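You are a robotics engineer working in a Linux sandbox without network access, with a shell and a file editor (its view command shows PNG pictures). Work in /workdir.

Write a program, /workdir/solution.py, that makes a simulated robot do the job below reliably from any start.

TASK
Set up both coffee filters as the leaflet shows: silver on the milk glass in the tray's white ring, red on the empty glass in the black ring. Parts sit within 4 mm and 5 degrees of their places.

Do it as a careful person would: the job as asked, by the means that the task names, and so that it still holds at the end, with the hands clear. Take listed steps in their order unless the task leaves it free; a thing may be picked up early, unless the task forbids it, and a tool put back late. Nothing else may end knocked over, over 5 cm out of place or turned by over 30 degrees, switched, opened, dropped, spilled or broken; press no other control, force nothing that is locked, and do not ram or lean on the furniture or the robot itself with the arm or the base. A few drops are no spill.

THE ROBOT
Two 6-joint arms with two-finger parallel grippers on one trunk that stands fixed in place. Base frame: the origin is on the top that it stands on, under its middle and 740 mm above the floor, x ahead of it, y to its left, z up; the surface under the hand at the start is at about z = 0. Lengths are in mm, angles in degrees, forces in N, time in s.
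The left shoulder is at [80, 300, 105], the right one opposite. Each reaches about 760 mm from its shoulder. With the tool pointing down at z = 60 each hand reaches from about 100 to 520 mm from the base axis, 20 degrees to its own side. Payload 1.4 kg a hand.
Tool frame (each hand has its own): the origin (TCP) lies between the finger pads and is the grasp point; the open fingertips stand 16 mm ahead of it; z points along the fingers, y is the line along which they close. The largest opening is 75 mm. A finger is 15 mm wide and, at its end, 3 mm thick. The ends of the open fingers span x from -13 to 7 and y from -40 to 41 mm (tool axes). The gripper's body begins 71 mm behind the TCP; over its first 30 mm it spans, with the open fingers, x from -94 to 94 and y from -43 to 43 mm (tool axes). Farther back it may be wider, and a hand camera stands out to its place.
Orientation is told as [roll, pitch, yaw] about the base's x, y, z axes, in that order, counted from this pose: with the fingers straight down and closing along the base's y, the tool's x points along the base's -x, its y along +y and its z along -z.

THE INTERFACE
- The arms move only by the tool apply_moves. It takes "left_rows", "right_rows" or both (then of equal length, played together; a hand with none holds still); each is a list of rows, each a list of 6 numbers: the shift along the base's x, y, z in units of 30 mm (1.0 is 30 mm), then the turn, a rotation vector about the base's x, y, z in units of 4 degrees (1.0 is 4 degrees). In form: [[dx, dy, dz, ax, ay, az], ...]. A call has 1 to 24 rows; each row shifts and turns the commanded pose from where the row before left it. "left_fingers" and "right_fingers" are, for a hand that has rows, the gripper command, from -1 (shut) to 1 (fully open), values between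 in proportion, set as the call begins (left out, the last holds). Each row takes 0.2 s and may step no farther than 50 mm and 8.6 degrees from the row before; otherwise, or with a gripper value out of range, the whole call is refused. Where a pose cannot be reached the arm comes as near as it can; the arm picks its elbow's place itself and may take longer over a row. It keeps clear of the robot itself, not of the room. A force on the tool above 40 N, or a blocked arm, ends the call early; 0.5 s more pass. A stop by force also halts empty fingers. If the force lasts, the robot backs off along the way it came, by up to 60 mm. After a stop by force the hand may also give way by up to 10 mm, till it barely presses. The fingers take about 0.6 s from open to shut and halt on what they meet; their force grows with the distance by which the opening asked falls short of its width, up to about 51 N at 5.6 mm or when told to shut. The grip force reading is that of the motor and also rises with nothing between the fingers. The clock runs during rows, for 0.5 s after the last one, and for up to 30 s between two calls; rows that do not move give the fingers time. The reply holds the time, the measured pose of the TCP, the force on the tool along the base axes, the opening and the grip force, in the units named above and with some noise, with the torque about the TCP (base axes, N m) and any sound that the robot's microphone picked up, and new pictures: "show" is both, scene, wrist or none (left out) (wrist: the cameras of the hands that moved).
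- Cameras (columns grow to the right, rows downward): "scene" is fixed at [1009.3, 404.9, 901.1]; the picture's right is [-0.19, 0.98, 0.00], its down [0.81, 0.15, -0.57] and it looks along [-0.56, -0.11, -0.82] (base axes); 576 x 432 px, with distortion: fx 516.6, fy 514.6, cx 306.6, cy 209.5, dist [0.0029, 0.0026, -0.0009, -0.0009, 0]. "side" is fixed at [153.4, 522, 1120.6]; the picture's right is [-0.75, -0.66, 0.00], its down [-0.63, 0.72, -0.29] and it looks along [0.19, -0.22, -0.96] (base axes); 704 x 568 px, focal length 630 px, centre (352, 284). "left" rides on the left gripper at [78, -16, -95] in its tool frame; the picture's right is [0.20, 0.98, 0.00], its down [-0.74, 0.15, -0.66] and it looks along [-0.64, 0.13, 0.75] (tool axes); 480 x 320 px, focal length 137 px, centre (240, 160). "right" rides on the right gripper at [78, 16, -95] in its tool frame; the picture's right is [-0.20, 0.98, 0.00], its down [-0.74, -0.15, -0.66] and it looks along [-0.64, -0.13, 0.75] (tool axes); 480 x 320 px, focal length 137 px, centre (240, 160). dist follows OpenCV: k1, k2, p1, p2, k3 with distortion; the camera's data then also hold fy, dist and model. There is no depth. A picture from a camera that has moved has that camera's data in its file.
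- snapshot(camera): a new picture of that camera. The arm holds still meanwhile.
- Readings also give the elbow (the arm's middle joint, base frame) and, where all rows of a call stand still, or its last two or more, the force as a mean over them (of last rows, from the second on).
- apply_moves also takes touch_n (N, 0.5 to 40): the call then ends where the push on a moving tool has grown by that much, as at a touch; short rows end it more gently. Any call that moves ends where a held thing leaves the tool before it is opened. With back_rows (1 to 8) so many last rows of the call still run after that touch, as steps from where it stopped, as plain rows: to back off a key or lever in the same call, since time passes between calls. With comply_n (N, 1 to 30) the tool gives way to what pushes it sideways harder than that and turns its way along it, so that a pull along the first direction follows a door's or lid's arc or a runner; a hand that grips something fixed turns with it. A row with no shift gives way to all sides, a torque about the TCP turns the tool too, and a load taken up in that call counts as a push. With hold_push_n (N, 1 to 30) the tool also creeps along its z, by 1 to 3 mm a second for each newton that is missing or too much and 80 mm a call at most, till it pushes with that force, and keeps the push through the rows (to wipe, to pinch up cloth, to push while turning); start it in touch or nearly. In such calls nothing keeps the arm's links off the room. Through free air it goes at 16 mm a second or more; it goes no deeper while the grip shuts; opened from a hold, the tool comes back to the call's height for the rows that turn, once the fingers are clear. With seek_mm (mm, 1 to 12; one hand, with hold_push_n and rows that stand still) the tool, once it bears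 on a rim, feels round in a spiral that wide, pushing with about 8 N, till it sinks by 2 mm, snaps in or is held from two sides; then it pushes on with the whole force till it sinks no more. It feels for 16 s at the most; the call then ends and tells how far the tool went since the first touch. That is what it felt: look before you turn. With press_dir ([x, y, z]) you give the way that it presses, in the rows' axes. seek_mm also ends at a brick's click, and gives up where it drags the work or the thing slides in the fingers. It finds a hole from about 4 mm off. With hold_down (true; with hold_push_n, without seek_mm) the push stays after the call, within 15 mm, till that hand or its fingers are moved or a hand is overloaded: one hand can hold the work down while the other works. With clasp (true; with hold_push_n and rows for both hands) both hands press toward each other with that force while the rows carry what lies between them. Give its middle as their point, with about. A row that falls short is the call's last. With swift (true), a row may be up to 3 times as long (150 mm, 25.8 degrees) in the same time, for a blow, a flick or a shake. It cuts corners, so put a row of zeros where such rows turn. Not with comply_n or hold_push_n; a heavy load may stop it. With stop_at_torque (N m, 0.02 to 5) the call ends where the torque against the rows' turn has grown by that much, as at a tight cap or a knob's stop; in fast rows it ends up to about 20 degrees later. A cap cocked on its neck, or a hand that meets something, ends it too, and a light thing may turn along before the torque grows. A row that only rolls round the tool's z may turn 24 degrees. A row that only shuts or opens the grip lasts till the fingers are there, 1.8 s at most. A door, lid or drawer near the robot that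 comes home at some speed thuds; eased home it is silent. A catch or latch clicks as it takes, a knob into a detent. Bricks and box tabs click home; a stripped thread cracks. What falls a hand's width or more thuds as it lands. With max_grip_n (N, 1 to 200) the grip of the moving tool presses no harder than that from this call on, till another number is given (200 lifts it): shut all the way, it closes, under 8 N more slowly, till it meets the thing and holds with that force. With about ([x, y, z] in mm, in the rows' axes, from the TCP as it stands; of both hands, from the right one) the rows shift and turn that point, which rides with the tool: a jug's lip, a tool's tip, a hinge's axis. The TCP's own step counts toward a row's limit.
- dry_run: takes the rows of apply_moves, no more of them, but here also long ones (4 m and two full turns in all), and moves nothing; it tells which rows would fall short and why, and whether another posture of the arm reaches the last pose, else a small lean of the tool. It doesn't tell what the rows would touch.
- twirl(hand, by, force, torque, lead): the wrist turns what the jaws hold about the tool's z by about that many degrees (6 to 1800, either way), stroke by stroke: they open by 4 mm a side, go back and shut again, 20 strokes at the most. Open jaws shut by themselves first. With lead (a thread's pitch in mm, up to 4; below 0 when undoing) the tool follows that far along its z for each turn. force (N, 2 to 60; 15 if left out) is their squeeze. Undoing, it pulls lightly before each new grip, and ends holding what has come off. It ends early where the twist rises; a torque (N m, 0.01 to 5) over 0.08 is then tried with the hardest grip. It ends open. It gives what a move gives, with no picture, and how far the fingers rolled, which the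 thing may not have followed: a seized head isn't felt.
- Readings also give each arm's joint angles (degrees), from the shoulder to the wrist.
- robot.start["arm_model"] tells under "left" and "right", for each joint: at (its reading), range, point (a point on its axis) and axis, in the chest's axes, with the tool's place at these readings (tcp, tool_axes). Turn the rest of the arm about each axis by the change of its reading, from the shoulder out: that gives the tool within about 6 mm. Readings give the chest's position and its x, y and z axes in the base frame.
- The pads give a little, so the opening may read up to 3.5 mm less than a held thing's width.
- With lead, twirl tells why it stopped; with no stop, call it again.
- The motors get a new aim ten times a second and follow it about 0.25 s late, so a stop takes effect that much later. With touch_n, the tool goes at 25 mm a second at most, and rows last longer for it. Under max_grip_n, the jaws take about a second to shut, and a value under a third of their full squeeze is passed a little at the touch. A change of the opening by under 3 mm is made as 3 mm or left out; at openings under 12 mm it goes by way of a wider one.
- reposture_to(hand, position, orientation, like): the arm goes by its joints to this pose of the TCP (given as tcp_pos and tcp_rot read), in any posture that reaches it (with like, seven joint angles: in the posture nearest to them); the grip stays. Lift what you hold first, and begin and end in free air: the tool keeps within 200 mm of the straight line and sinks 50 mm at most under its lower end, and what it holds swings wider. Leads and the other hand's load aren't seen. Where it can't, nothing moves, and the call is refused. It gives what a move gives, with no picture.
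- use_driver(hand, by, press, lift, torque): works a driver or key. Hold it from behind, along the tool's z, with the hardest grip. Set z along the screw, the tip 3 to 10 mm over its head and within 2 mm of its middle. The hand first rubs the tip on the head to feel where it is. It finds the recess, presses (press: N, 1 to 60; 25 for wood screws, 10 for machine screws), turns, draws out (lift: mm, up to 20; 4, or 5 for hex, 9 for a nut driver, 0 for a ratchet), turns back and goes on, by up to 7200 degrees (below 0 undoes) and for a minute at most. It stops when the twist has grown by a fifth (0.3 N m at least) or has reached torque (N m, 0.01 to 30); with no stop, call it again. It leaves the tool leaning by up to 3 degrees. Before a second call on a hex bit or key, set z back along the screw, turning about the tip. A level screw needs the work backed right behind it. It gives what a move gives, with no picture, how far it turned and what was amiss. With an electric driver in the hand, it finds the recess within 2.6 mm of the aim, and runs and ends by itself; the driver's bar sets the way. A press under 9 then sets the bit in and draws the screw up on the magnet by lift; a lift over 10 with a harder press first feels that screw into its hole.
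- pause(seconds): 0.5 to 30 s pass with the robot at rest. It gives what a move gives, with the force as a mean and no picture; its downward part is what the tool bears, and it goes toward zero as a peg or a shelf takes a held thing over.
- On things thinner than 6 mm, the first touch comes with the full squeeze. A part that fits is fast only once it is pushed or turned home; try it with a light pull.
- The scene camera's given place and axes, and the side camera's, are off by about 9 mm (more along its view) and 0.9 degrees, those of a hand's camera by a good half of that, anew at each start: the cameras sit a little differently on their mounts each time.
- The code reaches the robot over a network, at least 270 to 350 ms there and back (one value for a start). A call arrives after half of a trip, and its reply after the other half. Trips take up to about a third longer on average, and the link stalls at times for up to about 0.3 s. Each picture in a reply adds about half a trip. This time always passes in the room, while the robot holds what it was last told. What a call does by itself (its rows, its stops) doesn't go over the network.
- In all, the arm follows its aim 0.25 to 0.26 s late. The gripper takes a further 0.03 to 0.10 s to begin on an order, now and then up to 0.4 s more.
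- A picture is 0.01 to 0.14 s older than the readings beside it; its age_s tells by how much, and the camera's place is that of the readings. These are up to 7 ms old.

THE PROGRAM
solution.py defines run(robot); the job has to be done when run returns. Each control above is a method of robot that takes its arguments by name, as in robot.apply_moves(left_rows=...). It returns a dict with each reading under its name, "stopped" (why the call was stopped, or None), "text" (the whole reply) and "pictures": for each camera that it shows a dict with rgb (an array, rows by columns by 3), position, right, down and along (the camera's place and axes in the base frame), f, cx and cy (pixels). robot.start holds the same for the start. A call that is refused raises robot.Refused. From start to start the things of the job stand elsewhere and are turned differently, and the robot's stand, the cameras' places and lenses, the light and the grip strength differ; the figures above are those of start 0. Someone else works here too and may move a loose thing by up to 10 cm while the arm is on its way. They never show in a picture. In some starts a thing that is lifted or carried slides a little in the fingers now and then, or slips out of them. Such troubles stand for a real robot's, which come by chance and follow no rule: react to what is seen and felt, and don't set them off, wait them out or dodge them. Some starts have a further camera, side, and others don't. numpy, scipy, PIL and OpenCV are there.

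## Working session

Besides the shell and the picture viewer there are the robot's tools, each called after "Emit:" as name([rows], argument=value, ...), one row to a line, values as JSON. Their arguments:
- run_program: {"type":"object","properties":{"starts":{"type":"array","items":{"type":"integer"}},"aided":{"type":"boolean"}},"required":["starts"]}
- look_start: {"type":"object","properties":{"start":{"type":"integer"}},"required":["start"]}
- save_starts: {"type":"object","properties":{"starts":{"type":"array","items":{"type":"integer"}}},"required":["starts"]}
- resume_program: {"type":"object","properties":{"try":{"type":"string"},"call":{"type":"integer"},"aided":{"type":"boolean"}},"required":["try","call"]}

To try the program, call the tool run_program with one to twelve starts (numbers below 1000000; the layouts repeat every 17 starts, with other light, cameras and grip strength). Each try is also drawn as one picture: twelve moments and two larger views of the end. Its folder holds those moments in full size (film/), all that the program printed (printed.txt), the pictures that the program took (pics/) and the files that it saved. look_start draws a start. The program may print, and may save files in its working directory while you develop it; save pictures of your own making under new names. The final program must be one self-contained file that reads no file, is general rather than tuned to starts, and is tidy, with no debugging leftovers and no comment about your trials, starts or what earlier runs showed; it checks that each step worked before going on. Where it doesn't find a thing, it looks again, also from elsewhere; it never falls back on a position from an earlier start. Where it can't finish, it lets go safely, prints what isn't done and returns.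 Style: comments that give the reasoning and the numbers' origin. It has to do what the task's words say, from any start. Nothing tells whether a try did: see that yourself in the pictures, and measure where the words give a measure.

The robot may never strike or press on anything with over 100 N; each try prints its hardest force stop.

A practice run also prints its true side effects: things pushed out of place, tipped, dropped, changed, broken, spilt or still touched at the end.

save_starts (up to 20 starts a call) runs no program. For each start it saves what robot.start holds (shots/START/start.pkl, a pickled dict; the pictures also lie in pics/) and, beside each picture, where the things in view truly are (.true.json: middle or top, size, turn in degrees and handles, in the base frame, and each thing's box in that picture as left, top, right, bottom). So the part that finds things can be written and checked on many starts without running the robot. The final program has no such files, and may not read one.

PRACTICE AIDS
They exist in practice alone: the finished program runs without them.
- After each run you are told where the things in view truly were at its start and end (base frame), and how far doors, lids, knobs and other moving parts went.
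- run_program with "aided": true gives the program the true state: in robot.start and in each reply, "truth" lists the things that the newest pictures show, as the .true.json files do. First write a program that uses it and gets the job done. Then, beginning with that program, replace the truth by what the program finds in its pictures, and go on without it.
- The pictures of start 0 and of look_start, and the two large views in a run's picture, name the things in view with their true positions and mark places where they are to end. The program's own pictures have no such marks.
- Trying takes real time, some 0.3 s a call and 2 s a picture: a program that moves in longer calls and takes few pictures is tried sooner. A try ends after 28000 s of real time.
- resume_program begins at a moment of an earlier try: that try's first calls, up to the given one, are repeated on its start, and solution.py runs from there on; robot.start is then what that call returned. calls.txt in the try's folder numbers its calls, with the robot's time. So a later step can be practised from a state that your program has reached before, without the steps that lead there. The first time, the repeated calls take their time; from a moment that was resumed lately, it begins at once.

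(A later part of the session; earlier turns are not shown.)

```bash
cd /workdir; sed -n 80,102p src/b_see.py; cat src/c_map.py src/d_room.py
```

```text
    tamper = Shape([(0, 0), (22.7, 0), (22.7, 2), (2.9, 2), (2.9, 25), (5.9, 25), (5.9, 38), (0, 38)],
                   [(22.7, 0, NEAR), (22.7, 2, FAR), (5.4, 38, FAR)], [(2.9, 2, 2.9, 25), (5.9, 25, 5.9, 38)],
                   [(paint, 15, 2, 140), (wall, 0, 32, 0), ('table', 31, 0, 120)])
    lid = Shape([(0, 0), (22, 0), (22, 7), (28.4, 7), (28.4, 8.3), (6.9, 13), (6.9, 31), (0, 31)],
                [(28.4, 7.5, NEAR), (28.4, 8.3, FAR), (5.9, 13, NEAR), (5.9, 31, FAR)], [(6.9, 13, 6.9, 31)],
                [(paint, 21, 10, 120), ('black', 0, 25, 0), ('table', 38, 0, 110)])
    return {f'{colour} {kind}': shape for kind, shape in
            (('saucer', saucer), ('chamber', chamber), ('tamper', tamper), ('lid', lid))}


PARTS = {'milk glass': glass('milk'), 'empty glass': glass('clear'),
         **filter_parts('silver', 'pale', 'steel'), **filter_parts('red', 'red', 'red')}
RINGS = {'white ring': ring('white'), 'black ring': ring('black')}
SHAPES = {**PARTS, **RINGS}
TRAY_FLOOR = 9.0

# Colours are told from that of the table top, which takes out each camera's cast and gain:
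# ranges of log(red / green), log(blue / green) and log(green), less the table's.
COLOURS = {'table': [(-9, 0.15), (-0.15, 9), (-9, 9)], 'red': [(0.9, 9), (-9, 9), (-9, 9)],
           'pale': [(0.27, 0.65), (-0.18, 9), (-0.4, 9)], 'steel': [(0.15, 0.75), (-0.3, 9), (-9, 9)],
           'dark': [(0.28, 9), (-9, 9), (-9, -0.3)], 'black': [(0.2, 0.85), (-0.22, 9), (-9, -0.4)],
           'white': [(0.25, 0.6), (-0.15, 9), (0, 9)], 'wood': [(0.5, 1.0), (-9, -0.16), (-9, 9)],
           'milk': [(0.27, 0.6), (-0.25, -0.08), (0, 9)], 'band': [(-9, 0.35), (-9, -0.1), (-9, -0.1)],


# ---------------------------------------------------------------------------------------
# The map: where the things are, fitted together with the arms' errors.
# ---------------------------------------------------------------------------------------
class Mark:
    """A thing at rest in one place.  Each sighting of it also calibrates the arm that saw it."""

    def __init__(self, name, place, level, seat=None, sunk=None):
        self.name, self.shape, self.place = name, SHAPES[name], np.array(place, float)
        self.level, self.seat, self.sunk = level, seat, sunk     # how high it rests, in what, and how deep
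        self.sightings, self.amiss = [], False

    def add(self, fit):
        view = fit.view
        seen = view.lens @ (fit.middle - view.eye)
        # Beyond the edge noise: 0.3 px across, the arm's 0.3 mm, and 2.5 % in a depth told by size.
        spread = (view.lens @ fit.spread @ view.lens.T + np.outer(seen, seen) * 0.025 ** 2
                  + np.eye(3) * (0.3 ** 2 + (0.3 * norm(seen) / view.f) ** 2))
        self.sightings.append((view.arm, view.q, view.slack, seen, np.linalg.inv(np.linalg.cholesky(spread))))

    @property
    def middle(self):
        return self.place + self.shape.middle * UP


def fused(fits, middle, spreads):
    """The best estimate of a part's middle from close fits and from where it is expected, give or
    take these spreads along x, y and z.  Close up, size tells the depth to about 1.2 %."""
    information, pull = np.diag(np.power(spreads, -2.0)), np.zeros(3)
    for fit in fits:
        sight = fit.middle - fit.view.eye
        weight = np.linalg.inv(fit.spread + np.outer(sight, sight) * 0.012 ** 2 + 0.15 ** 2 * np.eye(3))
        information, pull = information + weight, pull + weight @ (fit.middle - middle)
    return middle + np.linalg.solve(information, pull)


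def adjust(arms, marks, tolerances=(2.5, 2.5)):
    """Least squares over the arms' errors and the marks' places; sightings that miss by more
    than the tolerance (in their own spreads) count less and less."""
    marks, size = [mark for mark in marks if mark.sightings], len(USUAL)
    first = size * len(arms)
    for tolerance in tolerances:
        information = np.diag(np.r_[np.tile(SPREAD ** -2.0, len(arms)), np.tile([1e-6, 1e-6, 0.5 ** -2], len(marks))])
        pull = -information @ np.concatenate([arm.errors - USUAL for arm in arms]
                                             + [(mark.place[2] - mark.level) * UP for mark in marks])
        for a, arm in enumerate(arms):
            rows = [(m, mark.middle, *sighting[1:])
                    for m, mark in enumerate(marks) for sighting in mark.sightings if sighting[0] is arm]
            if not rows:
                continue
            index, middles, q, slack, seen, scale = (np.array(column) for column in zip(*rows))
            trials = arm.errors + np.vstack([np.zeros(size), 1e-3 * np.eye(size)])
            eyes, lenses = arm.camera(q, slack, trials[:, None])
            misses = apply(scale, apply(lenses, middles - eyes) - seen)
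            slopes = np.zeros((len(rows), 3, len(pull)))
            slopes[:, :, a * size:(a + 1) * size] = np.moveaxis(misses[1:] - misses[0], 0, -1) / 1e-3
            for row, m in enumerate(index):
                slopes[row, :, first + 3 * m:first + 3 * m + 3] = scale[row] @ lenses[0, row]
            weights = np.repeat(1 / (1 + (norm(misses[0]) / tolerance) ** 2), 3)
            slopes = slopes.reshape(-1, len(pull))
            information += slopes.T @ (slopes * weights[:, None])
            pull -= slopes.T @ (weights * misses[0].ravel())
        step = np.linalg.solve(information, pull)
        for a, arm in enumerate(arms):
            arm.errors = arm.errors + step[a * size:(a + 1) * size]
        for mark, move in zip(marks, step[first:].reshape(-1, 3)):
            mark.place = mark.place + move


def level_of(name):
    return TRAY_FLOOR if name in RINGS else 0.0


def first_calibration(arms, views):
    """Each thing is there only once, so its surest guesses in different pictures belong together,
    although arms that are degrees off put them up to 100 mm apart."""
    marks = []
    for name in SHAPES:
        sure = [(view, place, score) for view in views for place, score, share in view.guessed(name)[:1]
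                if score > 0.55 and share > 0.7]
        if sure:
            centre = max((place for _, place, _ in sure),
                         key=lambda c: sum(score ** 3 for _, place, score in sure if norm(place - c) < 60))
            marks.append(Mark(name, centre, level_of(name)))
            for view, place, _ in sure:
                if norm(place - centre) < 100:
                    marks[-1].add(view.fit(name, place, lean=4, shift=30, reaches=(3, 2, 1.5, 1)))
    adjust(arms, marks, (60, 30, 15, 8, 4, 2.5, 2.5))


def evidence(views, name, place):
    """The three best pictures' say on a guess: a stain or a mirror image fits from one side only."""
    middle = (place + SHAPES[name].middle * UP)[None]
    found = [view.best_near(name, place, 2 + norm(place - view.eye) / 70) for view in views
             if norm(place - view.eye) < 800 and view.shows(middle)[0]]
    found = sorted(((score * min(1, share + 0.2), place) for place, score, share in found), key=lambda f: -f[0])[:3]
    weights = [weight * score for weight, (score, _) in zip((0.45, 0.33, 0.22), found)]
    if sum(weights) == 0:
        return 0, place
    return sum(weights), np.average([place for _, place in found], axis=0, weights=weights)


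def has_room(name, place, marks):
    return all(norm((place - mark.place)[:2]) > SHAPES[name].radius + mark.shape.radius - 8 for mark in marks)


def identify(views, names, taken=()):
    """Marks for those of the named things that the pictures show, surest first, one to a place."""
    options, marks = [], {}
    for name in names:
        tried = []
        guesses = [guess for view in views for guess in view.guessed(name)]
        for place, score, _ in sorted(guesses, key=lambda guess: -guess[1] * guess[2]):
            if len(tried) < 8 and all(norm(place - other) > 15 for other in tried):
                tried.append(place)
                options.append((name, *evidence(views, name, place)))
    for name, score, place in sorted(options, key=lambda option: -option[1]):
        if name not in marks and score > 0.4 and has_room(name, place, [*marks.values(), *taken]):
            marks[name] = Mark(name, place, level_of(name))
            marks[name].score = score  # DEV
    return marks


def measure(view, mark, reach=2.0, share=0.6):
    """The fit of a thing if that share of it shows within reach of its mark, else None."""
    distance = norm(mark.place - view.eye)
    if distance > 520 or view.scores(mark.name, mark.place[None], mark.sunk)[1] < share - 0.1:
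        return None
    place, score, shown = view.best_near(mark.name, mark.place, reach + distance / 70, mark.sunk)
    if score < 0.4 or shown < share:
        log('  no', mark.name, 'score', score, 'shown', shown, 'dist', distance) if share < 0.6 else 0  # DEV
        return None
    fit = view.fit(mark.name, place, sunk=mark.sunk)
    return fit if fit.quality > 0.45 else None


# ---------------------------------------------------------------------------------------
# The room: what the arms must stay clear of.
# ---------------------------------------------------------------------------------------
SHUT = 8.0          # opening of an idle hand: narrow, but the fingers do not press on each other


def leaflet_points(across, up):
    """Points in the plane of the A3 leaflet (420 x 297), which leans back over a 193 mm foot."""
    return np.array([[-96 + 0.452 * u, a, 0.892 * u] for a in across for u in up])


def find_leaflet(views):
    """Middle (x, y) and the direction of its back: white paper within its outline, none outside."""
    inside = leaflet_points(np.linspace(-200, 200, 7), (8, 70, 140))
    outside = np.vstack([leaflet_points((-228, 228), (10, 45, 80, 115, 150)),
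                         box_corners([-114], np.linspace(-200, 200, 7), [0])])
    foot_edge, side_edges = leaflet_points(np.linspace(-200, 200, 11), [0]), leaflet_points((-210, 210), range(10, 290, 30))
    border = np.vstack([foot_edge, side_edges])
    along = np.array([[0, 1, 0]] * len(foot_edge) + [[0.452, 0, 0.892]] * len(side_edges))
    papers = [cv2.GaussianBlur(likeness(view.tint, 'paper'), (0, 0), 1.5) for view in views]

    def merit(poses, with_edges):
        facing, middles = np.swapaxes(turn(2, poses[:, 2]), 1, 2), (poses * [1, 1, 0])[:, None]
        sums, counts = np.zeros((2, 3, len(poses)))
        for view, paper in zip(views, papers):
            for i, points in enumerate((inside, outside)):
                pixels = view.pixels(middles + points @ facing)
                seen = sample(view.open, pixels)
                sums[i] += (seen * sample(paper, pixels)).sum(1)
                counts[i] += seen.sum(1)
            if with_edges:
                agreement, share = view.agreement(*view.across(middles + border @ facing, along @ facing))
                sums[2] += agreement * share * len(border)
                counts[2] += share * len(border)
        return [1, -1, 1] @ (sums / (counts + 20))

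    poses = box_corners(np.arange(350, 900, 20), np.arange(-500, 501, 20), np.arange(-66, 67, 6))
    best = poses[np.argmax(merit(poses, False))]
    for step in (8, 4, 2):
        poses = best + box_corners(*[np.arange(-4, 5) * step] * 3) * [1, 1, 0.25]
        merits = merit(poses, True)
        best = poses[np.argmax(merits)]
    return best, merits.max()


def find_wall(views, leaflet):
    """Normal and distance of the table's far edge, where the wall rises.  The leaflet stands
    with its back to it, so the edge lies behind the leaflet and runs about the same way."""
    lines = box_corners(leaflet[2] + np.arange(-24, 25), np.arange(60, 400, 5), [0])
    frames = np.swapaxes(turn(2, lines[:, 0]), 1, 2)
    middles = leaflet * [1, 1, 0] + frames[:, 0] * lines[:, 1:2]
    contrast = np.zeros(len(lines))
    for view in views:
        table = likeness(view.tint, 'table')
        near, far = (view.pixels(middles[:, None] + box_corners([x], np.arange(-900, 901, 40), [0]) @ frames)
                     for x in (-15, 15))
        contrast += (sample(view.open, near) * sample(view.open, far) * (sample(table, near) - sample(table, far))).sum(1)
    best = np.argmax(contrast)
    return frames[best, 0], middles[best] @ frames[best, 0]


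@lru_cache(None)
def hand_balls(side, width):
    """Balls (x, y, z, radius) in tool axes that fill the fingers, the body and the camera."""
    finger = np.array([[4, 1.5, 13, 3], [-3, 1.5, 13, 3], [1, 2, 4, 6], [-2, 4, -8, 9], [-4, 9, -25, 13],
                       [-5, 13, -48, 15], [-20, 4, -7, 6], [-32, 7, -22, 10], [-55, 9, -38, 12], [-85, 9, -56, 14]])
    finger = finger + [0, width / 2, 0, 0]
    body = [[x, y, -74, 19] for x in (-80, -44, -10) for y in (-27, 0, 27)] + [[-44, 0, z, 32] for z in (-105, -135)]
    camera = [[81, -17 * side, -98, 16], [50, -11 * side, -102, 8], [20, -6 * side, -105, 8]]
    return np.vstack([finger, finger * [1, -1, 1, 1], body, camera])


def arm_balls(arm, q, width, held=None):
    """Middles and radii of balls that fill the arm, and what it holds, at any array of readings."""
    tcp, axes, points, directions = forward(arm.side, arm.true_joints(q))
    balls = hand_balls(arm.side, round(width))
    if held:
        balls = np.vstack([balls, np.insert(skin(held), 3, 1.0, axis=1)])
    _, shoulder, elbow, wrist, knuckle, _ = np.moveaxis(points, -2, 0)
    links = [knuckle, knuckle + 50 * arm.side * directions[..., 4, :], (shoulder + elbow) / 2]
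    links += [elbow + (wrist - elbow) * part for part in np.linspace(0, 1, 5)]
    middles = np.concatenate([tcp[..., None, :] + balls[:, :3] @ np.swapaxes(axes, -1, -2), np.stack(links, -2)], -2)
    return arm.stand(middles), np.r_[balls[:, 3], [45.0] * len(links)]


def to_cylinder(points, centre, radius, top):
    out, up = np.hypot(points[..., 0] - centre[0], points[..., 1] - centre[1]) - radius, points[..., 2] - top
    return np.hypot(np.maximum(out, 0), np.maximum(up, 0)) + np.minimum(np.maximum(out, up), 0)


class Room:
    def __init__(self):
        self.marks, self.leaflet, self.wall = {}, None, None
        self.parking = {}                    # where each arm waits while the other one works

    def distance(self, points, ignore=()):
        """From points to the nearest thing that stands on the table or behind it."""
        # The head's post stands on the origin and leans back; the arms' feet have flat plates.
        # Their radii include the distance that the robot keeps from itself.
        lean = points + np.maximum(points[..., 2:] - 60, 0) * [0.33, 0, 0]
        gaps = [to_cylinder(points, (0, 0), 52, 90), to_cylinder(lean, (0, 0), 32, 900)]
        for side in SIDE.values():
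            gaps.append(to_cylinder(points, foot(side), 62, 128))
            gaps += [to_cylinder(points, foot(side) + [0, y, 0], 48, 5) for y in (-65, 65)]
        for name, mark in self.marks.items():
            if name not in ignore and name in PARTS:
                gaps.append(to_cylinder(points, mark.place, mark.shape.radius, mark.place[2] + mark.shape.height))
        if 'tray' not in ignore and all(name in self.marks for name in RINGS):
            # The tray is 260 x 140 x 20 mm, with its rings on its long axis.
            white, black = (self.marks[name].place * [1, 1, 0] for name in RINGS)
            beyond = np.abs((points - (white + black) / 2) @ turn(2, bearing(black - white))) - [130, 70, 20]
            gaps.append(norm(np.maximum(beyond, 0)) + np.minimum(beyond.max(-1), 0))
        if self.leaflet is not None:
            x, y, z = np.moveaxis((points - self.leaflet * [1, 1, 0]) @ turn(2, self.leaflet[2]), -1, 0)
            beyond = np.stack([0.452 * z - 0.892 * (x + 96), np.abs(y) - 210, np.maximum(x - 96, z - 265)], -1)
            gaps.append(norm(np.maximum(beyond, 0)) + np.minimum(beyond.max(-1), 0) - 5)
        if self.wall is not None:
            # A shelf stands out from the wall above the height of the wrist.
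            gaps.append(self.wall[1] - 15 - points @ self.wall[0] - np.clip(points[..., 2] - 370, 0, 70))
        return np.min(gaps, axis=0)

    def clearance(self, arm, q, width, held=None, ignore=()):
        """The least gap round the arm at each of these readings, and its lowest point."""
        middles, radii = arm_balls(arm, q, width, held)
        lowest = (middles[..., 2] - radii).min(-1)
        # The upper arm rises from its own foot, so that ball is left out here.
        gaps = np.delete(self.distance(middles, ignore) - radii, -6, -1).min(-1)
        other = next(other for other in self.parking if other is not arm)
        for middle, radius in zip(*arm_balls(other, self.parking[other], SHUT)):
            if (radius > 14 or radius == 6) and norm(middles - middle).min() < 150:
                gaps = np.minimum(gaps, (norm(middles - middle) - radii).min(-1) - radius - 15)
        # The table's height is known best of all, so a small gap to it counts for more.
        return np.minimum(gaps, 3 * lowest + 6), lowest

    def route(self, arm, goal, chance):
        """Joint readings to pass on the way to goal, or None: the cheapest path through random
        poses, where narrow gaps and low flight cost extra.  Legs are tested only when needed."""
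        ends = np.array([arm.q, goal])
        tcp, axes = arm.tool(ends)
        out = tcp - foot(arm.side)
        azimuths, count = bearing(out), 240
        # Turning the tool about the vertical alone keeps what it holds upright.
        which, azimuth = chance.integers(2, size=count), chance.uniform(azimuths.min() - 20, azimuths.max() + 20, count)
        turned = turn(2, azimuth - azimuths[which] + chance.normal(0, 20, count)) @ axes[which]
        if not arm.held:
            turned[::3] = attitude(azimuth[::3], 25)
        radius, height = chance.uniform([170, 130], [max(400, *norm(out[:, :2])), 280], (count, 2)).T
        spots = foot(arm.side) + apply(turn(2, azimuth), np.c_[radius, 0 * radius, height])
        rises = box_corners([0, -0.06], [0], [30, 60, 100, 140])
        above = tcp[:, None] + out[:, None] * [1, 1, 0] * rises[:, :1] + rises * UP
        vias = np.vstack([arm.joints_for(spots, turned), arm.joints_for(above, axes[:, None]).reshape(-1, 6)])
        vias = vias[in_range(vias)]
        nodes = np.vstack([ends, vias[self.clearance(arm, vias, arm.width, arm.held)[0] > 12]])
        least = min(8, self.clearance(arm, ends, arm.width, arm.held)[0].min() - 3)
        lengths = norm((nodes[:, None] - nodes) * [6, 6, 5, 3, 2, 1.5]) + 1          # about mm at the tool
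        costs, tested = lengths + 60, np.zeros(lengths.shape, bool)
        for _ in range(400):
            before, path = dijkstra(costs, indices=0, return_predecessors=True)[1], [1]
            while path[0] > 0:
                path.insert(0, before[path[0]])
            legs = [leg for leg in zip(path, path[1:]) if not tested[leg]]
            if path[0] < 0 or not legs:
                return nodes[path[1:]] if path[0] == 0 else None
            for a, b in legs:
                q = np.linspace(nodes[a], nodes[b], int(lengths[a, b] / 15) + 3)
                gaps, lowest = self.clearance(arm, q, arm.width, arm.held)
                extra = (np.maximum(35 - gaps, 0) / 8) ** 2 + np.maximum(100 - lowest, 0) / 40
                if arm.held:
                    upright = (arm.tool(q)[1] @ arm.held.axis)[:, 2]
                    extra += 200 * np.maximum(upright[[0, -1]].min() - upright, 0)
                costs[a, b] = costs[a, b] + lengths[a, b] * extra.mean() if gaps.min() > least else np.inf
                tested[a, b] = True
        return None
```

```bash
cd /workdir; cat src/e_move.py src/f_plan.py
```

```text
# ---------------------------------------------------------------------------------------
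# Moving.  The joints stick and stop short of their aim, so each aim leads by the friction.
# ---------------------------------------------------------------------------------------
class Setback(Exception):
    """A step did not go as planned; the job takes stock and tries it again."""


class Hands:
    def __init__(self, robot):
        self.robot, self.arms = robot, [Arm(name) for name in SIDE]
        self.read(robot.start)
        for arm in self.arms:
            arm.aim = arm.q

    def read(self, reply):
        for arm in self.arms:
            roll, pitch, yaw = reply[f'{arm.name}_tcp_rot']
            q = refined(arm.side, np.delete(reply[f'{arm.name}_joint angles'], 2),       # one angle is a dummy
                        reply[f'{arm.name}_tcp_pos'], turn(2, yaw) @ turn(1, pitch) @ turn(0, roll) @ DOWN)
            if arm.q is not None:
                arm.slack = np.clip(arm.slack - (q - arm.q) / 0.15, -1, 1)
            arm.q, arm.width = q, reply[f'{arm.name}_width']
        self.time = reply['time_s']  # DEV

    def play(self, arm, aims, opening=None, look=False):
        """Sends joint aims as rows; returns the hand camera's view if asked for."""
        position, axes = forward(arm.side, np.vstack([arm.aim, aims]))[:2]
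        turns = Rotation.from_matrix(axes[1:] @ np.swapaxes(axes[:-1], 1, 2)).as_rotvec(degrees=True)
        order = {f'{arm.name}_rows': np.c_[np.diff(position, axis=0) / 30, turns / 4].tolist()}
        if opening is not None:
            order[f'{arm.name}_fingers'] = float(np.clip(opening / 37.5 - 1, -1, 1))
        try:
            reply = self.robot.apply_moves(**order, show='wrist' if look else 'none')
        except self.robot.Refused as refusal:
            raise Setback(f'a move was refused: {refusal}') from refusal
        before = arm.q  # DEV
        self.read(reply)
        arm.aim = aims[-1]
        MOVES.append((self.time, arm.name, arm.held and arm.held.name, before, np.array(aims), arm.q, reply[f'{arm.name}_contact_force']))  # DEV
        if reply['stopped'] or 'out of reach' in reply['text']:
            log('STOP', reply['text'][:300].split('time_s')[0], [l for l in reply['text'].split('\n') if 'reach' in l], arm.q, aims[-1])  # DEV
            arm.aim = arm.q                          # the robot goes on from where it got to
            raise Setback(reply['stopped'] or 'the arm could not reach its aim')
        return View(arm, reply['pictures'][arm.name]) if look else None

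    def rest(self, arm, opening=None, look=False):
        """Stands still, for a picture or while the fingers move."""
        return self.play(arm, [arm.aim] * (1 if opening is None else 4), opening, look)

    def glide(self, arm, goal, look=False, free=True):
        """Goes to these readings, easing in and out.  What each joint then misses teaches its
        friction, unless the move may end in touch with something."""
        start, pose = arm.q, forward(arm.side, np.linspace(arm.q, goal, 9))
        turned = Rotation.from_matrix(pose[1][1:] @ np.swapaxes(pose[1][:-1], 1, 2)).magnitude()
        # At most 32 mm and 6.5 degrees a row in the fastest part, well within what a row may do.
        rows = int(4 * np.pi * max(norm(np.diff(pose[0], axis=0)).max() / 32, np.degrees(turned).max() / 6.5)) + 3
        if rows > 21:
            self.glide(arm, (start + goal) / 2, free=free)
            return self.glide(arm, goal, look, free)
        way = np.sign(goal - start) * (np.abs(goal - start) > 0.05)
        eased = (1 - np.cos(np.pi * np.minimum(np.arange(1, rows + 3) / rows, 1))) / 2
        path = start + np.outer(eased, goal - start)
        friction, bias = arm.lag(path)
        # The last aim lies in the middle of the dead band, where the joints do not creep on.
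        view = self.play(arm, [*(path + bias + way * friction), goal + bias[-1]], look=look)
        log('   glide', arm.name, rows, 'miss', arm.q - goal, 'mm', forward(arm.side, arm.q)[0] - pose[0][-1])  # DEV
        if free:
            moved = np.abs(goal - start) > 1
            arm.moves = arm.moves + moved
            lesson = np.clip(goal - arm.q, -0.6, 0.6) * moved * np.maximum(1 / (arm.moves + 6), 0.06)
            arm.bias, arm.friction = arm.bias + lesson, arm.friction + lesson * way
        return view

    def line_up(self, arm, point, target, within):
        """Swings the wrist until the shoulder alone will bring the point to the target, and
        returns the readings for that.  An aim that is held for just one row moves a wrist joint
        by about 0.45 of what it has beyond the friction, and so in steps of 0.1 degrees."""
        wrist, urge = np.array([0, 0, 0, 1, 1, 0]), np.zeros(6)
        for _ in range(8):
            goal = arm.steered(arm.q, point, target)
            change, before = (goal - arm.q) * wrist, arm.q
            if norm(arm.point(goal - change, point) - arm.point(goal, point)) < within:
                break
            change = change * (np.abs(change) > 0.05)
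            if np.abs(change).max() > 0.7:
                self.glide(arm, arm.q + change, free=False)
                continue
            friction, bias = arm.lag(before)
            pulse = np.sign(change) * (1.1 * friction + 0.2 + urge) + change / 0.5
            self.play(arm, before + bias + [pulse, change, change])
            urge = (urge + 0.2) * ((arm.q - before) * change < 0.4 * change ** 2)     # it stuck: urge it on
            log('   pulse', change[3:5], 'did', arm.q - before)  # DEV
        goal = arm.steered(arm.q, point, target)
        return goal - (goal - arm.q) * wrist


# ---------------------------------------------------------------------------------------
# Planning the grips.  The hand comes from above with the fingers closing level; as the parts
# are round, it may take a part from one side and set it down from another.
# ---------------------------------------------------------------------------------------
def kind(pads, height, width, opening, seat, level, depth, play=0.0, cant=0.0, short=0.0):
    """pads: the point between the pads that comes to lie at this height of the part, which has
    this width there; seat: what takes it, at which level above its own underside, how deep, and
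    how far off its middle the part may well be aimed."""
    return SimpleNamespace(pads=np.array(pads, float), height=height, width=width, opening=opening,
                           seat=seat, level=level, depth=depth, play=play, cant=cant, short=short)


# In the leaflet's order.  A saucer's collar is only 9 mm high, so the very tips take it.
KINDS = {'glass': kind((0, 0, 0), 66, 56, 75, 'ring', 0, 10),
         'saucer': kind((2, 0, 14), 14.2, 59, 75, 'glass', 75, 7, 0.4),
         'chamber': kind((0, 0, 0), 44, 50, 72, 'saucer', 8.7, 9.3, 1.0),
         'tamper': kind((1, 0, 10), 34, 12, 36, 'chamber', 16.4, 32, cant=26, short=14),
         'lid': kind((1, 0, 10), 25, 14, 36, 'chamber', 45.7, 6.5)}
FILTERS = [{'ring': f'{ring} ring', 'glass': f'{filling} glass',
            **{part: f'{colour} {part}' for part in ('saucer', 'chamber', 'tamper', 'lid')}}
           for ring, filling, colour in (('white', 'milk', 'silver'), ('black', 'empty', 'red'))]
SWINGS = np.arange(-110, 111, 10.0)      # headings of the hand, from straight away from its foot
STEEP = 40                               # with more tilt the camera sees a seat too flat to aim by


def kind_of(name):
    return KINDS[name.split()[1]]


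def gripped(name, axes):
    """How an upright part lies in the hand that takes it with these tool axes."""
    axis = axes.T @ UP
    return SimpleNamespace(name=name, axis=axis, place=kind_of(name).pads - kind_of(name).height * axis)


def headed(arm, place, axes):
    """These tool axes, turned about the vertical to each of the headings round a place."""
    return turn(2, bearing(place - foot(arm.side)) + SWINGS - bearing(-axes[:, 0] + axes[:, 2])) @ axes


class Planner:
    def __init__(self, room):
        self.room, self.failures = room, []

    def best(self, arm, name, axes, held, place, depth, ignore):
        """The best heading at which the hand has the part at this place, or None.  A part comes
        straight down into a seat of that depth; on the table the hand comes in aslant."""
        axes = headed(arm, place, axes)
        tcp = place - apply(axes, held.place)
        away = (depth + 25) * UP + 0 * tcp if depth else 55 * unit(UP - axes[..., 2])
        if depth and not name.endswith('glass'):     # from straight above, it would hide its seat
            away = away + 26 * unit((axes[..., 2] - axes[..., 0]) * [1, 1, 0])
        q = arm.joints_for(tcp + np.multiply.outer([0, 0.5, 1], away), axes)
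        usable = np.flatnonzero(in_range(q).all(0))
        if not len(usable):
            return None
        q, part = q[:, usable], kind_of(name)
        opening = min(part.opening, part.width + 12) if depth else part.opening
        gaps = np.minimum(self.room.clearance(arm, q, opening, None, ignore)[0].min(0),
                          self.room.clearance(arm, q[1:], part.width, held, ignore)[0].min(0))
        costs = np.where(gaps > 3, 40 / np.maximum(gaps, 3), np.inf) + (SWINGS[usable] / 50) ** 2
        for failed_arm, failed in self.failures:           # a second try comes from another side
            costs += 4 * (failed_arm is arm) * (np.abs(q[0] - failed).max(1) < 12)
        i = np.argmin(costs)
        if np.isfinite(costs[i]):
            return SimpleNamespace(arm=arm, axes=axes[usable[i]], at=q[0, i], hover=q[2, i], cost=costs[i], gap=gaps[i])
        return None

    def picks(self, arm, mark, ignore):
        """The ways in which an arm can take a part, by tilt.  For small parts at the very end of
        the reach the camera would touch the table, unless the hand is rolled to lift it."""
        found = []
        for roll in (0, 8, 16, 24, 32):
            for tilt in np.arange(5, 76, 5) if roll == 0 else np.arange(55, 76, 2.5):
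                axes = attitude(0, tilt, roll * arm.side)
                pick = self.best(arm, mark.name, axes, gripped(mark.name, axes), mark.place, 0, ignore)
                if pick:
                    pick.tilt, pick.roll, pick.held = tilt, roll, gripped(mark.name, axes)
                    pick.cost += abs(tilt - 10) / 8
                    found.append(pick)
            if found or kind_of(mark.name).width > 20:
                break
        return found

    def free_spots(self, name, views):
        """Places that the pictures show to be bare table, with room for the part and a hand."""
        spots = box_corners(np.arange(100, 701, 25), np.arange(-750, 751, 25), [0])
        spots = spots[self.room.distance(spots) > SHAPES[name].radius + 30]
        around = spots[:, None] + circle(SHAPES[name].radius + 25, 0, np.arange(0, 360, 45))
        table, seen = np.zeros((2, *around.shape[:2]))
        for view in views:
            pixels = view.pixels(around)
            shown = sample(view.open, pixels) * (norm(around - view.eye) < 600)
            table, seen = table + shown * likeness(sample(view.tint, pixels), 'table'), seen + shown
        return spots[(table > 0.5 * np.maximum(seen, 1)).all(1)]

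    def pick(self, arms, mark, seat, stack):
        """The best way to take a part: if possible, one that goes on straight to its seat."""
        picks = [pick for arm in arms for pick in self.picks(arm, mark, stack if mark.seat else [mark.name])]
        if not picks:
            raise Setback(f'no arm can take the {mark.name}')
        for pick in picks:
            put = self.seat(pick.arm, pick.axes, pick.held, seat, stack)
            pick.cost += put.cost if put else 100
        return min(picks, key=lambda pick: pick.cost)

    def seat(self, arm, axes, held, place, stack):
        """The same for setting a part, which is upright with these tool axes, in its seat."""
        part = kind_of(held.name)
        axes = axes @ turn(1, -part.cant)
        if -axes[2, 2] < np.cos(np.radians(STEEP + 3)):
            return None
        return self.best(arm, held.name, axes, held, place + part.short * UP, part.depth, stack)

    def stage(self, arm, axes, server, views):
        """Where to set down what the arm holds, so that the server can take it well: about
        330 mm ahead of its foot, with room all round."""
        spots = self.free_spots(arm.held.name, views)
        out = spots - foot(server.side)
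        rank = (np.abs(norm(out) - 330) + 3 * np.maximum(np.abs(bearing(out) + 15 * server.side) - 45, 0)
                - 1.5 * np.minimum(self.room.distance(spots), 110))
        for spot in spots[np.argsort(rank)]:
            put = self.best(arm, arm.held.name, axes, arm.held, spot, 0, ())
            if put and self.room.distance(arm.camera(put.at)[0]) > 35:
                return put, spot
        raise Setback(f'there is no room to set the {arm.held.name} down')

    def vantages(self, arm, points, count, view, chance):
        """Poses from which the camera sees most of the points, close and from different sides.
        The view tells which part of the picture the hand takes up."""
        centre, size = points.mean(0), 600
        tcp = centre + chance.uniform([-1, -1, 0], 1, (size, 3)) * [260, 260, 180] * chance.uniform(0.2, 1, (size, 1))
        tcp[:, 2] = np.maximum(tcp[:, 2] + 35, 120)
        heading = bearing(tcp - foot(arm.side)) + chance.uniform(-75, 75, size)
        q = arm.joints_for(tcp, attitude(heading, chance.uniform(0, 50, size)))
        q = q[in_range(q)]
        q = q[self.room.clearance(arm, q, arm.width)[0] > 20] if len(q) else q
        if not len(q):
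            return []
        eyes, lenses = arm.camera(q)
        rays = points - eyes[:, None]
        seen = rays @ np.swapaxes(lenses, 1, 2)
        shown = sample(view.open, seen[..., :2] / np.maximum(seen[..., 2:], 1) * view.f + view.centre)
        steep = np.clip(-unit(rays)[..., 2], 0, 0.7)
        merits, poses = shown.mean(1) * (shown * steep / np.maximum(norm(rays), 140)).mean(1), []
        while len(poses) < count and merits.max() > 0:
            poses.append(q[np.argmax(merits)])
            sides = unit((centre - eyes) * [1, 1, 0])
            merits = merits * np.minimum(1 - sides @ sides[np.argmax(merits)], 0.6)
        return poses
```

```bash
cd /workdir; cat src/g_job.py
```

```text
# ---------------------------------------------------------------------------------------
# The job.
# ---------------------------------------------------------------------------------------
# Poses to look from: tilt, distance from the foot, height, outward azimuth, swing of the hand.
# The first ones are tucked in and turned inward, since the wall may be close by on the outside.
TUCKED_VIEWS = [(0, 190, 150, -20, 0), (0, 215, 150, -25, 50), (0, 215, 150, -45, -50), (0, 205, 150, -72, 0),
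                (25, 235, 230, -70, 0), (25, 235, 230, -25, 0)]
WIDE_VIEWS = [(25, 290, 232, -55, 12), (30, 480, 200, -40, 0), (30, 480, 200, -10, 0), (30, 480, 200, 15, 0),
              (30, 480, 200, 42, 0), (25, 290, 232, 26, 12), (25, 290, 232, -6, -12), (0, 205, 150, 10, 0),
              (0, 230, 150, 35, -50), (0, 205, 150, 70, 0), (25, 290, 232, 58, 0)]


def view_pose(arm, tilt, radius, height, azimuth, swing):
    position = foot(arm.side) + turn(2, arm.side * azimuth) @ [radius, 0, height]
    return inverse(arm.side, position, attitude(arm.side * (azimuth + swing), tilt))


def upright(arm):
    """The tool's axes, turned just enough to stand what it holds upright."""
    axes = arm.tool(arm.q)[1]
    return Rotation.align_vectors([UP], [axes @ arm.held.axis])[0].as_matrix() @ axes


class Job:
    def __init__(self, robot):
        self.hands, self.room = Hands(robot), Room()
        self.arms, self.marks, self.planner = self.hands.arms, self.room.marks, Planner(self.room)
        self.chance = np.random.default_rng(0)
        self.retired = []            # marks of places that things have left; they still calibrate
        self.views, self.attempt = [], None

    # ----- getting about -----

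    def clear_way(self, arm):
        for other in self.arms:
            if other is not arm and np.abs(other.q - self.room.parking[other]).max() > 3:
                self.park(other)

    def travel(self, arm, goal, look=False):
        self.clear_way(arm)
        route = self.room.route(arm, goal, self.chance)
        if route is None:
            raise Setback('no clear way')
        log('   route', arm.name, len(route))  # DEV
        for q in route[:-1]:
            self.hands.glide(arm, q)
        return self.hands.glide(arm, goal, look)

    def park(self, arm):
        self.hands.play(arm, [arm.aim], SHUT)
        self.travel(arm, self.room.parking[arm])

    # ----- looking -----

    def set_mark(self, name, mark):
        if name in self.marks:
            self.retired.append(self.marks.pop(name))
        if mark:
            self.marks[name] = mark

    def renew(self, mark):
        """Sets earlier sightings aside, for a thing that may have been nudged."""
        self.set_mark(mark.name, Mark(mark.name, mark.place, mark.level, mark.seat, mark.sunk))

    def hidden(self, mark):
        """Whether a thing is too far under or inside another one to be measured."""
        return any(mark.name == (other.name if other.name.endswith('tamper') else other.seat)
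                   for other in self.marks.values() if other.seat)

    def observe(self, *views):
        """Measures every thing that shows, and refits the map and the arms' errors."""
        for view in views:
            view.place(view.arm.held).develop(view.arm.table)
            for name, mark in list(self.marks.items()):
                fit = None if self.hidden(mark) else measure(view, mark)
                if fit:
                    mark.add(fit)
                elif not mark.seat and name in PARTS and norm(mark.place - view.eye) < 380:
                    self.follow(view, mark)
        adjust(self.arms, [*self.marks.values(), *self.retired], (5, 2.5))
        for view in views:
            view.place(view.arm.held)
        return views[0]

    def follow(self, view, mark):
        """A part that does not show at its mark may have been moved and show plainly nearby."""
        others = [other for other in self.marks.values() if other is not mark]
        for place, score, share in view.guesses(mark.name, 1):
            if score > 0.68 and share > 0.75 and 8 < norm(place - mark.place) < 140 and has_room(mark.name, place, others):
                log('MOVED', mark.name, mark.place, place, score, share)  # DEV
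                self.set_mark(mark.name, Mark(mark.name, place, 0))
                self.marks[mark.name].add(view.fit(mark.name, place))

    def look_from(self, arm, poses):
        """Views from those of the poses that are safe to go to."""
        views = []
        for q in poses:
            if in_range(q) and self.room.clearance(arm, q, arm.width)[0] > 20:
                try:
                    views.append(self.travel(arm, q, True).develop(arm.table))
                except Setback as setback:
                    log('look_from', setback)  # DEV
                    continue
        return views

    def survey(self):
        """Finds the leaflet and the wall from tucked poses, then everything else."""
        for arm in self.arms:
            self.hands.play(arm, [arm.aim], SHUT)
            self.hands.glide(arm, view_pose(arm, 0, 190, 150, -arm.q[0], 0))
            self.hands.glide(arm, view_pose(arm, *TUCKED_VIEWS[0]))
        for arm in self.arms:
            views = [self.hands.glide(arm, view_pose(arm, *pose), True) for pose in TUCKED_VIEWS]
            arm.table = np.median([view.table_tint() for view in views], axis=0)
            self.views += [view.develop(arm.table) for view in views]
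            self.room.parking[arm] = arm.q
        self.find_room()
        for arm in self.arms:
            # An idle arm waits above the height of a finished filter, as far out as the wall allows.
            for azimuth in range(-15, 61, 5):
                q = view_pose(arm, 40, 250, 290, azimuth, 0)
                if self.room.clearance(arm, q, SHUT)[0] < 30:
                    break
                self.room.parking[arm] = q
            self.hands.glide(arm, self.room.parking[arm])
        for arm in self.arms:
            self.views += self.look_from(arm, [view_pose(arm, *pose) for pose in WIDE_VIEWS])
        self.find_room()
        found = self.take_stock(self.views, list(SHAPES))
        log('survey', len(self.views), self.room.leaflet, self.room.wall, {n: round(m.score, 2) for n, m in self.marks.items()})  # DEV
        for name in found.keys() & RINGS.keys():     # their four edges blur together from afar
            self.renew(found[name])

    def find_room(self):
        first_calibration(self.arms, self.views)
        self.room.leaflet = find_leaflet([view.place() for view in self.views])[0]
        sheet = leaflet_points((-215, 215), (0, 300)) @ turn(2, self.room.leaflet[2]).T + self.room.leaflet * [1, 1, 0]
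        for view in self.views:
            view.cover(sheet)
        self.room.wall = find_wall(self.views, self.room.leaflet)
        for view in self.views:
            view.place()

    def take_stock(self, views, names):
        """Gives new marks to those of the named things that the views show."""
        found = identify(views, names, [mark for name, mark in self.marks.items() if name not in names])
        for name, mark in found.items():
            self.set_mark(name, mark)
        for tolerances in ((5, 2.5, 2.5), (2.5, 2.5)):
            for mark in found.values():
                mark.sightings = []
                for fit in filter(None, (measure(view, mark) for view in views)):
                    mark.add(fit)
            adjust(self.arms, [*self.marks.values(), *self.retired], tolerances)
            for view in views:
                view.place()
        return found

    def look_at(self, arm, points):
        """Views of these points from where the arm is and from three more sides."""
        self.clear_way(arm)
        view = self.hands.rest(arm, look=True).develop(arm.table)
        return [view] + self.look_from(arm, self.planner.vantages(arm, points, 3, view, self.chance))

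    def look_round(self, arm, mark):
        return self.look_at(arm, mark.middle + circle(mark.shape.radius + 8, 0, np.arange(0, 360, 45)))

    def nearest_arm(self, place):
        return min(self.arms, key=lambda arm: norm(place - foot(arm.side)))

    def search(self, name):
        """Looks for a thing that has no mark: round its last place first, then all over the table."""
        names = list(RINGS) if name in RINGS else [name]
        last = [mark.place * [1, 1, 0] for mark in self.retired if mark.name == name][-1:]
        for centre in last + list(self.chance.permutation(box_corners((200, 500), (-550, -200, 200, 550), [0]))):
            arm = self.nearest_arm(centre)
            self.hands.rest(arm, SHUT)
            views = self.look_at(arm, centre + box_corners(*[np.arange(-100, 101, 50)] * 2, [20]))
            self.observe(*views)
            found = self.take_stock(views, names)
            log('SEARCH', name, centre, len(views), {n: (m.place, m.score) for n, m in found.items()})  # DEV
            if name in found:
                return
        raise Setback(f'the {name} does not show anywhere')

    def lose(self, mark):
        """A thing on the table is then searched for; one in a seat is looked at again."""
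        if mark.seat:
            self.renew(mark)
        else:
            self.set_mark(mark.name, None)
        raise Setback(f'the {mark.name} is not where it was')

    def locate(self, view, mark, reach=3.0):
        """Where a thing lies by this close view, in which the arm's errors cancel; None if not there."""
        fit = measure(view, mark, reach, 0.35)
        SHOTS.append(('locate', view, mark.name, fit.place if fit else mark.place, fit.axis if fit else UP, view.open.copy()))  # DEV
        if not fit:
            log('  locate', mark.name, mark.place, None)  # DEV
            return None
        # A thing that has been nudged shows it plainly across the line of sight.
        spread = 0.7 + norm(np.cross(fit.middle - mark.middle, unit(mark.middle - view.eye))) / 2
        place = fused([fit], mark.middle, (spread, spread, 0.4)) - mark.shape.middle * UP
        log('  locate', mark.name, mark.place, fit.middle - mark.middle, fit.quality, fit.share, '->', place - mark.place)  # DEV
        return place

    def track(self, view):
        """Follows the held part, which may slide down or swivel between the pads.  Returns by how
        many mm it has changed its pose."""
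        arm, held = view.arm, view.arm.held
        part, height = kind_of(held.name), SHAPES[held.name].middle
        if arm.width < 3:
            raise Setback(f'the {held.name} has slipped out')
        if held.askew or not view.develop(arm.table).moved_since(held.view, held):
            return 0
        axis, bias, pads = view.axes @ held.axis, view.axes @ held.bias, view.tcp + view.axes @ part.pads
        middle, closing = view.tcp + view.axes @ held.place + height * axis, view.axes[:, 1]
        shifts = box_corners((-3, 0, 3), (-1, 0, 1), np.arange(-18, 9)) @ np.array([np.cross(closing, UP), closing, UP])
        fit = view.place().best_pose(held.name, middle + bias, axis, 0, shifts, np.outer(np.arange(-24, 25, 3), closing), pads)
        SHOTS.append(('track', view, held.name, fit.place, fit.axis, view.open.copy()))  # DEV
        swivel, before = Rotation.align_vectors([fit.axis], [axis])[0], middle
        if fit.quality > 0.4 and swivel.magnitude() > np.radians(1.5 if part.width > 20 else 4):
            axis, middle = fit.axis, pads + swivel.apply(middle - pads)
        slide = norm(np.cross(fit.middle - bias - middle, unit(middle - view.eye)))
        if fit.quality > 0.4 and slide > 0.4:
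            middle = fused([fit], middle + bias, np.array([0.25, 0.25, 2]) * slide) - bias
        change = norm(middle - before) + 25 * norm(axis - view.axes @ held.axis)
        log('  track', held.name, 'w', arm.width, (fit.middle - bias - before) @ view.lens.T, 'lean', swivel.as_rotvec(degrees=True) @ view.axes, fit.quality, fit.share, '->', middle - before if change > 0.01 else 0)  # DEV
        held.place, held.axis = (middle - height * axis - view.tcp) @ view.axes, axis @ view.axes
        held.view = view.place(held)
        return change

    # ----- taking and setting down -----

    def lower(self, arm, point, target, within):
        """The last few millimetres, by the shoulder alone: its error is only in height.  Returns
        how far above the target the point has stayed."""
        for urge in (0, 0.15):                       # the shoulder does not stir for very small steps
            self.hands.glide(arm, self.hands.line_up(arm, point, target, within) + urge * np.eye(6)[1], free=False)
            short = (arm.point(arm.q, point) - target)[2]
            if short < 1.5:
                break
        log('  lowered', arm.point(arm.q, point) - target)  # DEV
        return short

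    def rise(self, arm, height):
        self.hands.glide(arm, arm.raised(arm.q, np.zeros(3), height), free=False)

    def take(self, pick, mark):
        arm, name, part = pick.arm, mark.name, kind_of(mark.name)
        self.travel(arm, pick.hover)
        known = dict(self.marks)
        view = self.observe(self.hands.rest(arm, part.opening, True))
        if self.marks != known:
            return                                   # something has been moved: plan anew
        place = self.locate(view, mark, 8)
        if place is None:
            self.lose(mark)
        self.attempt = arm, pick.at
        q = arm.joints_for(place - pick.axes @ pick.held.place, pick.axes)
        view = self.hands.glide(arm, arm.raised(q if in_range(q) else pick.at, part.pads, 7), True)
        place = self.locate(self.observe(view), mark)
        if place is None or self.marks.get(name) is not mark:
            raise Setback(f'the {name} does not show between the fingers')
        self.lower(arm, part.pads, place + part.height * UP, 1.0)
        view = self.hands.rest(arm, 0, True).develop(arm.table)
        log('  shut', arm.width)  # DEV
        if not part.width - 5 < arm.width < part.width + 4 + pick.roll / 5:
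            self.hands.rest(arm, min(part.opening, arm.width + 24))
            raise Setback(f'the fingers missed the {name}')
        # The part has not been lifted yet, so its height is known: that tells how it lies in the hand.
        fit = view.fit(name, view.best_near(name, place, 4, 0)[0], sunk=0)
        middle = fused([fit], place + mark.shape.middle * UP, (1.0, 1.0, 0.3))
        SHOTS.append(('shut', view, name, fit.place, fit.axis, view.open.copy()))  # DEV
        arm.held = SimpleNamespace(name=name, place=(middle - mark.shape.middle * UP - view.tcp) @ view.axes,
                                   axis=UP @ view.axes, bias=(fit.middle - middle) @ view.axes, view=view,
                                   askew=pick.roll > 0, sure=pick.roll == 0)
        log('  held', arm.held.place - pick.held.place, 'bias', arm.held.bias, fit.quality, fit.share)  # DEV
        self.set_mark(name, None)
        self.rise(arm, 12 + (mark.sunk or 0))
        self.track(self.hands.glide(arm, pick.hover, True))

    def let_go(self, arm, hover):
        """Opens just enough, and rises straight out from round the part."""
        part = kind_of(arm.held.name)
        arm.held = None
        self.hands.rest(arm, min(part.opening, part.width + 12))
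        self.rise(arm, 15)
        self.hands.glide(arm, hover)

    def set_on_table(self, arm, server):
        held = arm.held
        put, spot = self.planner.stage(arm, upright(arm), server, self.views)
        log('STAGE', held.name, spot, put.gap, put.at)  # DEV
        view, known = self.travel(arm, put.hover, True), dict(self.marks)
        if self.track(view) > 5 or self.observe(view) and self.marks != known:
            return                                   # something has changed: plan anew
        q = arm.joints_for(spot - put.axes @ held.place, put.axes)
        self.track(self.hands.glide(arm, arm.raised(q if in_range(q) else put.at, held.place, 12), True))
        # A part that hangs askew touches with its edge first, and rocks upright when let go.
        self.lower(arm, held.place, arm.point(arm.q, held.place) * [1, 1, 0] + (5 if held.askew else -0.5) * UP, 5)
        self.set_mark(held.name, Mark(held.name, arm.point(arm.q, held.place) * [1, 1, 0], 0))
        self.let_go(arm, put.hover)
        self.observe(*self.look_round(arm, self.marks[held.name]))

    def seated(self, name, base):
        """The mark of a part that is thought to sit in its seat."""
        part = kind_of(name)
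        level = base.level + part.level
        return Mark(name, base.place * [1, 1, 0] + level * UP, level, base.name, min(part.depth, 20))

    def set_in_seat(self, arm, put, base, ring):
        held, part = arm.held, kind_of(arm.held.name)
        view = self.travel(arm, put.hover, True)
        if self.track(view) > 2:
            return                                   # it lies differently in the hand now: plan anew
        place = self.locate(self.observe(view), base, 8)
        if place is None:
            held.sure = False
            self.lose(base)
        # Aim a little toward the ring's axis, so that the errors do not add up along the stack.
        inward = (ring.place - base.place) * [1, 1, 0]
        seat = place + (part.level + part.short) * UP + unit(inward) * min(norm(inward), part.play)
        self.attempt, entry = (arm, put.at), seat + part.depth * UP
        q = arm.joints_for(seat - put.axes @ held.place, put.axes)
        q = arm.steered(q if in_range(q) else put.at, held.place, entry)
        self.hands.glide(arm, arm.raised(q, held.place, 11))
        self.hands.line_up(arm, held.place, entry, 0.5)
        view = self.hands.rest(arm, look=True)
        SHOTS.append(('entry', view, base.name, place, UP, view.open.copy()))  # DEV
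        if self.track(view) > 6:
            raise Setback(f'the {held.name} has shifted in the hand')
        for height in np.linspace(-0.5, part.depth - 4, int(part.depth / 7.5) + 1)[::-1]:
            short = self.lower(arm, held.place, seat + height * UP, 0.5)
            if short > 3.5 or arm.width < 3:
                held.sure = False
                self.renew(base)
                view = self.hands.rest(arm, look=True)  # DEV
                SHOTS.append(('blocked', view, base.name, place, UP, view.open.copy()))  # DEV
                raise Setback(f'the {held.name} has not gone into the {base.name}')
        view = self.hands.rest(arm, look=True)  # DEV
        SHOTS.append(('down', view, base.name, place, UP, view.open.copy()))  # DEV
        self.set_mark(held.name, self.seated(held.name, base))
        self.let_go(arm, put.hover)

    def inspect(self, mark, base, ring, leeway):
        """Whether a part sits in its seat, within the leeway of the ring's axis, by views from
        several sides.  A part that rests on a rim leans by 7 degrees or more."""
        views = self.look_round(self.nearest_arm(mark.place), mark)
        leans, fits = box_corners(*[np.arange(-12, 13, 4)] * 2, [0]), []
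        for view in views:
            across = unit(np.cross(mark.middle - view.eye, UP))
            shifts = box_corners(np.arange(-8, 9), [0], np.arange(-8, 14)) @ np.array([across, across, UP])
            fit = view.best_pose(mark.name, mark.middle, UP, mark.sunk, shifts, leans, mark.middle)
            SHOTS.append(('inspect', view, mark.name, fit.place, fit.axis, view.open.copy()))  # DEV
            log('  inspect', fit.middle - mark.middle, np.degrees(fit.axis[:2]), fit.quality, fit.share, norm(fit.middle - view.eye))  # DEV
            if fit.quality > 0.45 and fit.share > 0.5 and norm(fit.middle - view.eye) < 260:
                fits.append(fit)
        if not fits:
            self.set_mark(mark.name, None)
            raise Setback(f'the {mark.name} does not show in the {base.name}')
        place = fused(fits, mark.middle, (5, 5, 3)) - mark.shape.middle * UP
        lean = np.degrees(norm(np.median([fit.axis[:2] for fit in fits], axis=0)))
        tamper = mark.name.endswith('tamper')        # only its knob shows, which tells no lean
        sits = place[2] - mark.level < 4 and (tamper or lean < 4.5)
        log('PLACED', mark.name, 'base', (place - base.place)[:2], 'high', place[2] - mark.level, 'lean', lean, len(fits), sits)  # DEV
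        if sits:
            mark.place = fused(fits, mark.middle, (5, 5, 0.5)) - mark.shape.middle * UP
            self.renew(base if tamper else mark)
            self.observe(*views)
            mark = self.marks[mark.name]
        else:
            mark.place, mark.level, mark.sightings = place, place[2], []
        # The tamper and the lid are centred by the chamber, so they cannot be set any better.
        mark.amiss = not sits or kind_of(mark.name).width > 20 and norm((mark.place - ring.place)[:2]) > leeway
        log('RING', (mark.place - ring.place)[:2], 'AMISS' if mark.amiss else '')  # DEV
        return not mark.amiss

    def mount(self, parts, step):
        """Brings one part into its seat.  Each pass does the one thing that the state calls for."""
        name, part, leeway = parts[step], KINDS[step], 2.5
        for _ in range(24):
            self.attempt = None
            holder = next((arm for arm in self.arms if arm.held), None)
            mark, base, ring = (self.marks.get(key) for key in (name, parts[part.seat], parts['ring']))
            stack = ['tray'] + [other.name for other in map(self.marks.get, parts.values()) if other and other.seat]
            try:
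                if holder:
                    put = base and holder.held.sure and self.planner.seat(holder, upright(holder), holder.held, base.place + part.level * UP, stack)
                    if put:
                        self.set_in_seat(holder, put, base, ring)
                    else:
                        self.set_on_table(holder, self.nearest_arm(base.place) if base else holder)
                elif not base or not mark:
                    self.search(name if base else parts[part.seat])
                elif mark.seat and not mark.amiss:
                    if self.inspect(mark, base, ring, leeway):
                        return True
                    leeway += 0.5
                elif not base.sightings and not mark.seat:
                    self.observe(*self.look_round(self.nearest_arm(base.place), base))
                    log('BASE', base.name, base.place, len(base.sightings))  # DEV
                    if not base.sightings:
                        self.lose(base)
                else:
                    pick = self.planner.pick(self.arms, mark, base.place + part.level * UP, stack)
                    log('MOUNT', name, self.hands.time, pick.arm.name, 'tilt', pick.tilt, pick.roll, 'gap', pick.gap, pick.cost, pick.at)  # DEV
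                    self.take(pick, mark)
            except Setback as setback:
                print(f'{name}: {setback}')
                log('SETBACK', name, self.hands.time, setback)  # DEV
                self.recover(base)
        return False

    def recover(self, base=None):
        """Notes where a part has slipped out, and draws the hand back out of what it was doing."""
        for arm in self.arms:
            if arm.held and arm.width < 3:
                name, place, arm.held = arm.held.name, arm.point(arm.q, arm.held.place), None
                log('SLIPPED', name, place)  # DEV
                self.retired.append(Mark(name, place, 0))
                if base and norm((place - base.place)[:2]) < 12:
                    self.set_mark(name, self.seated(name, base))
        if self.attempt:
            self.planner.failures.append(self.attempt)
            with suppress(Setback):
                self.rise(self.attempt[0], 40)

    def stand_down(self):
        """Puts down whatever is still in a hand, and parks both arms."""
        self.attempt = None
        for arm in sorted(self.arms, key=lambda arm: not arm.held):
            for _ in range(5):
                try:
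                    if arm.held:
                        self.set_on_table(arm, arm)
                    elif arm in self.room.parking:
                        self.park(arm)
                        break
                except Setback as setback:
                    print(f'{arm.name} arm: {setback}')
                    self.recover()


def run(robot):
    job = Job(robot)
    job = HOOK(job, 'start')  # DEV
    # The first lid is looked at once more at the end: if it is in place, so is all that bears it.
    todo = [(parts, step) for step in KINDS for parts in FILTERS] + [(FILTERS[0], 'lid')]
    try:
        if not job.views:  # DEV
            job.survey()
        while HOOK(job, todo[0][0][todo[0][1]]) is None: todo.pop(0)  # DEV
        while todo and job.mount(*todo[0]):
            todo.pop(0)
            HOOK(job, todo[0][0][todo[0][1]] if len(todo) > 1 else 'end')  # DEV
    except Setback as setback:
        print(f'The table could not be surveyed: {setback}')
    job.stand_down()
    print('Not in place: ' + ', '.join(dict.fromkeys(parts[step] for parts, step in todo)) if todo else 'Both filters are set up.')
```

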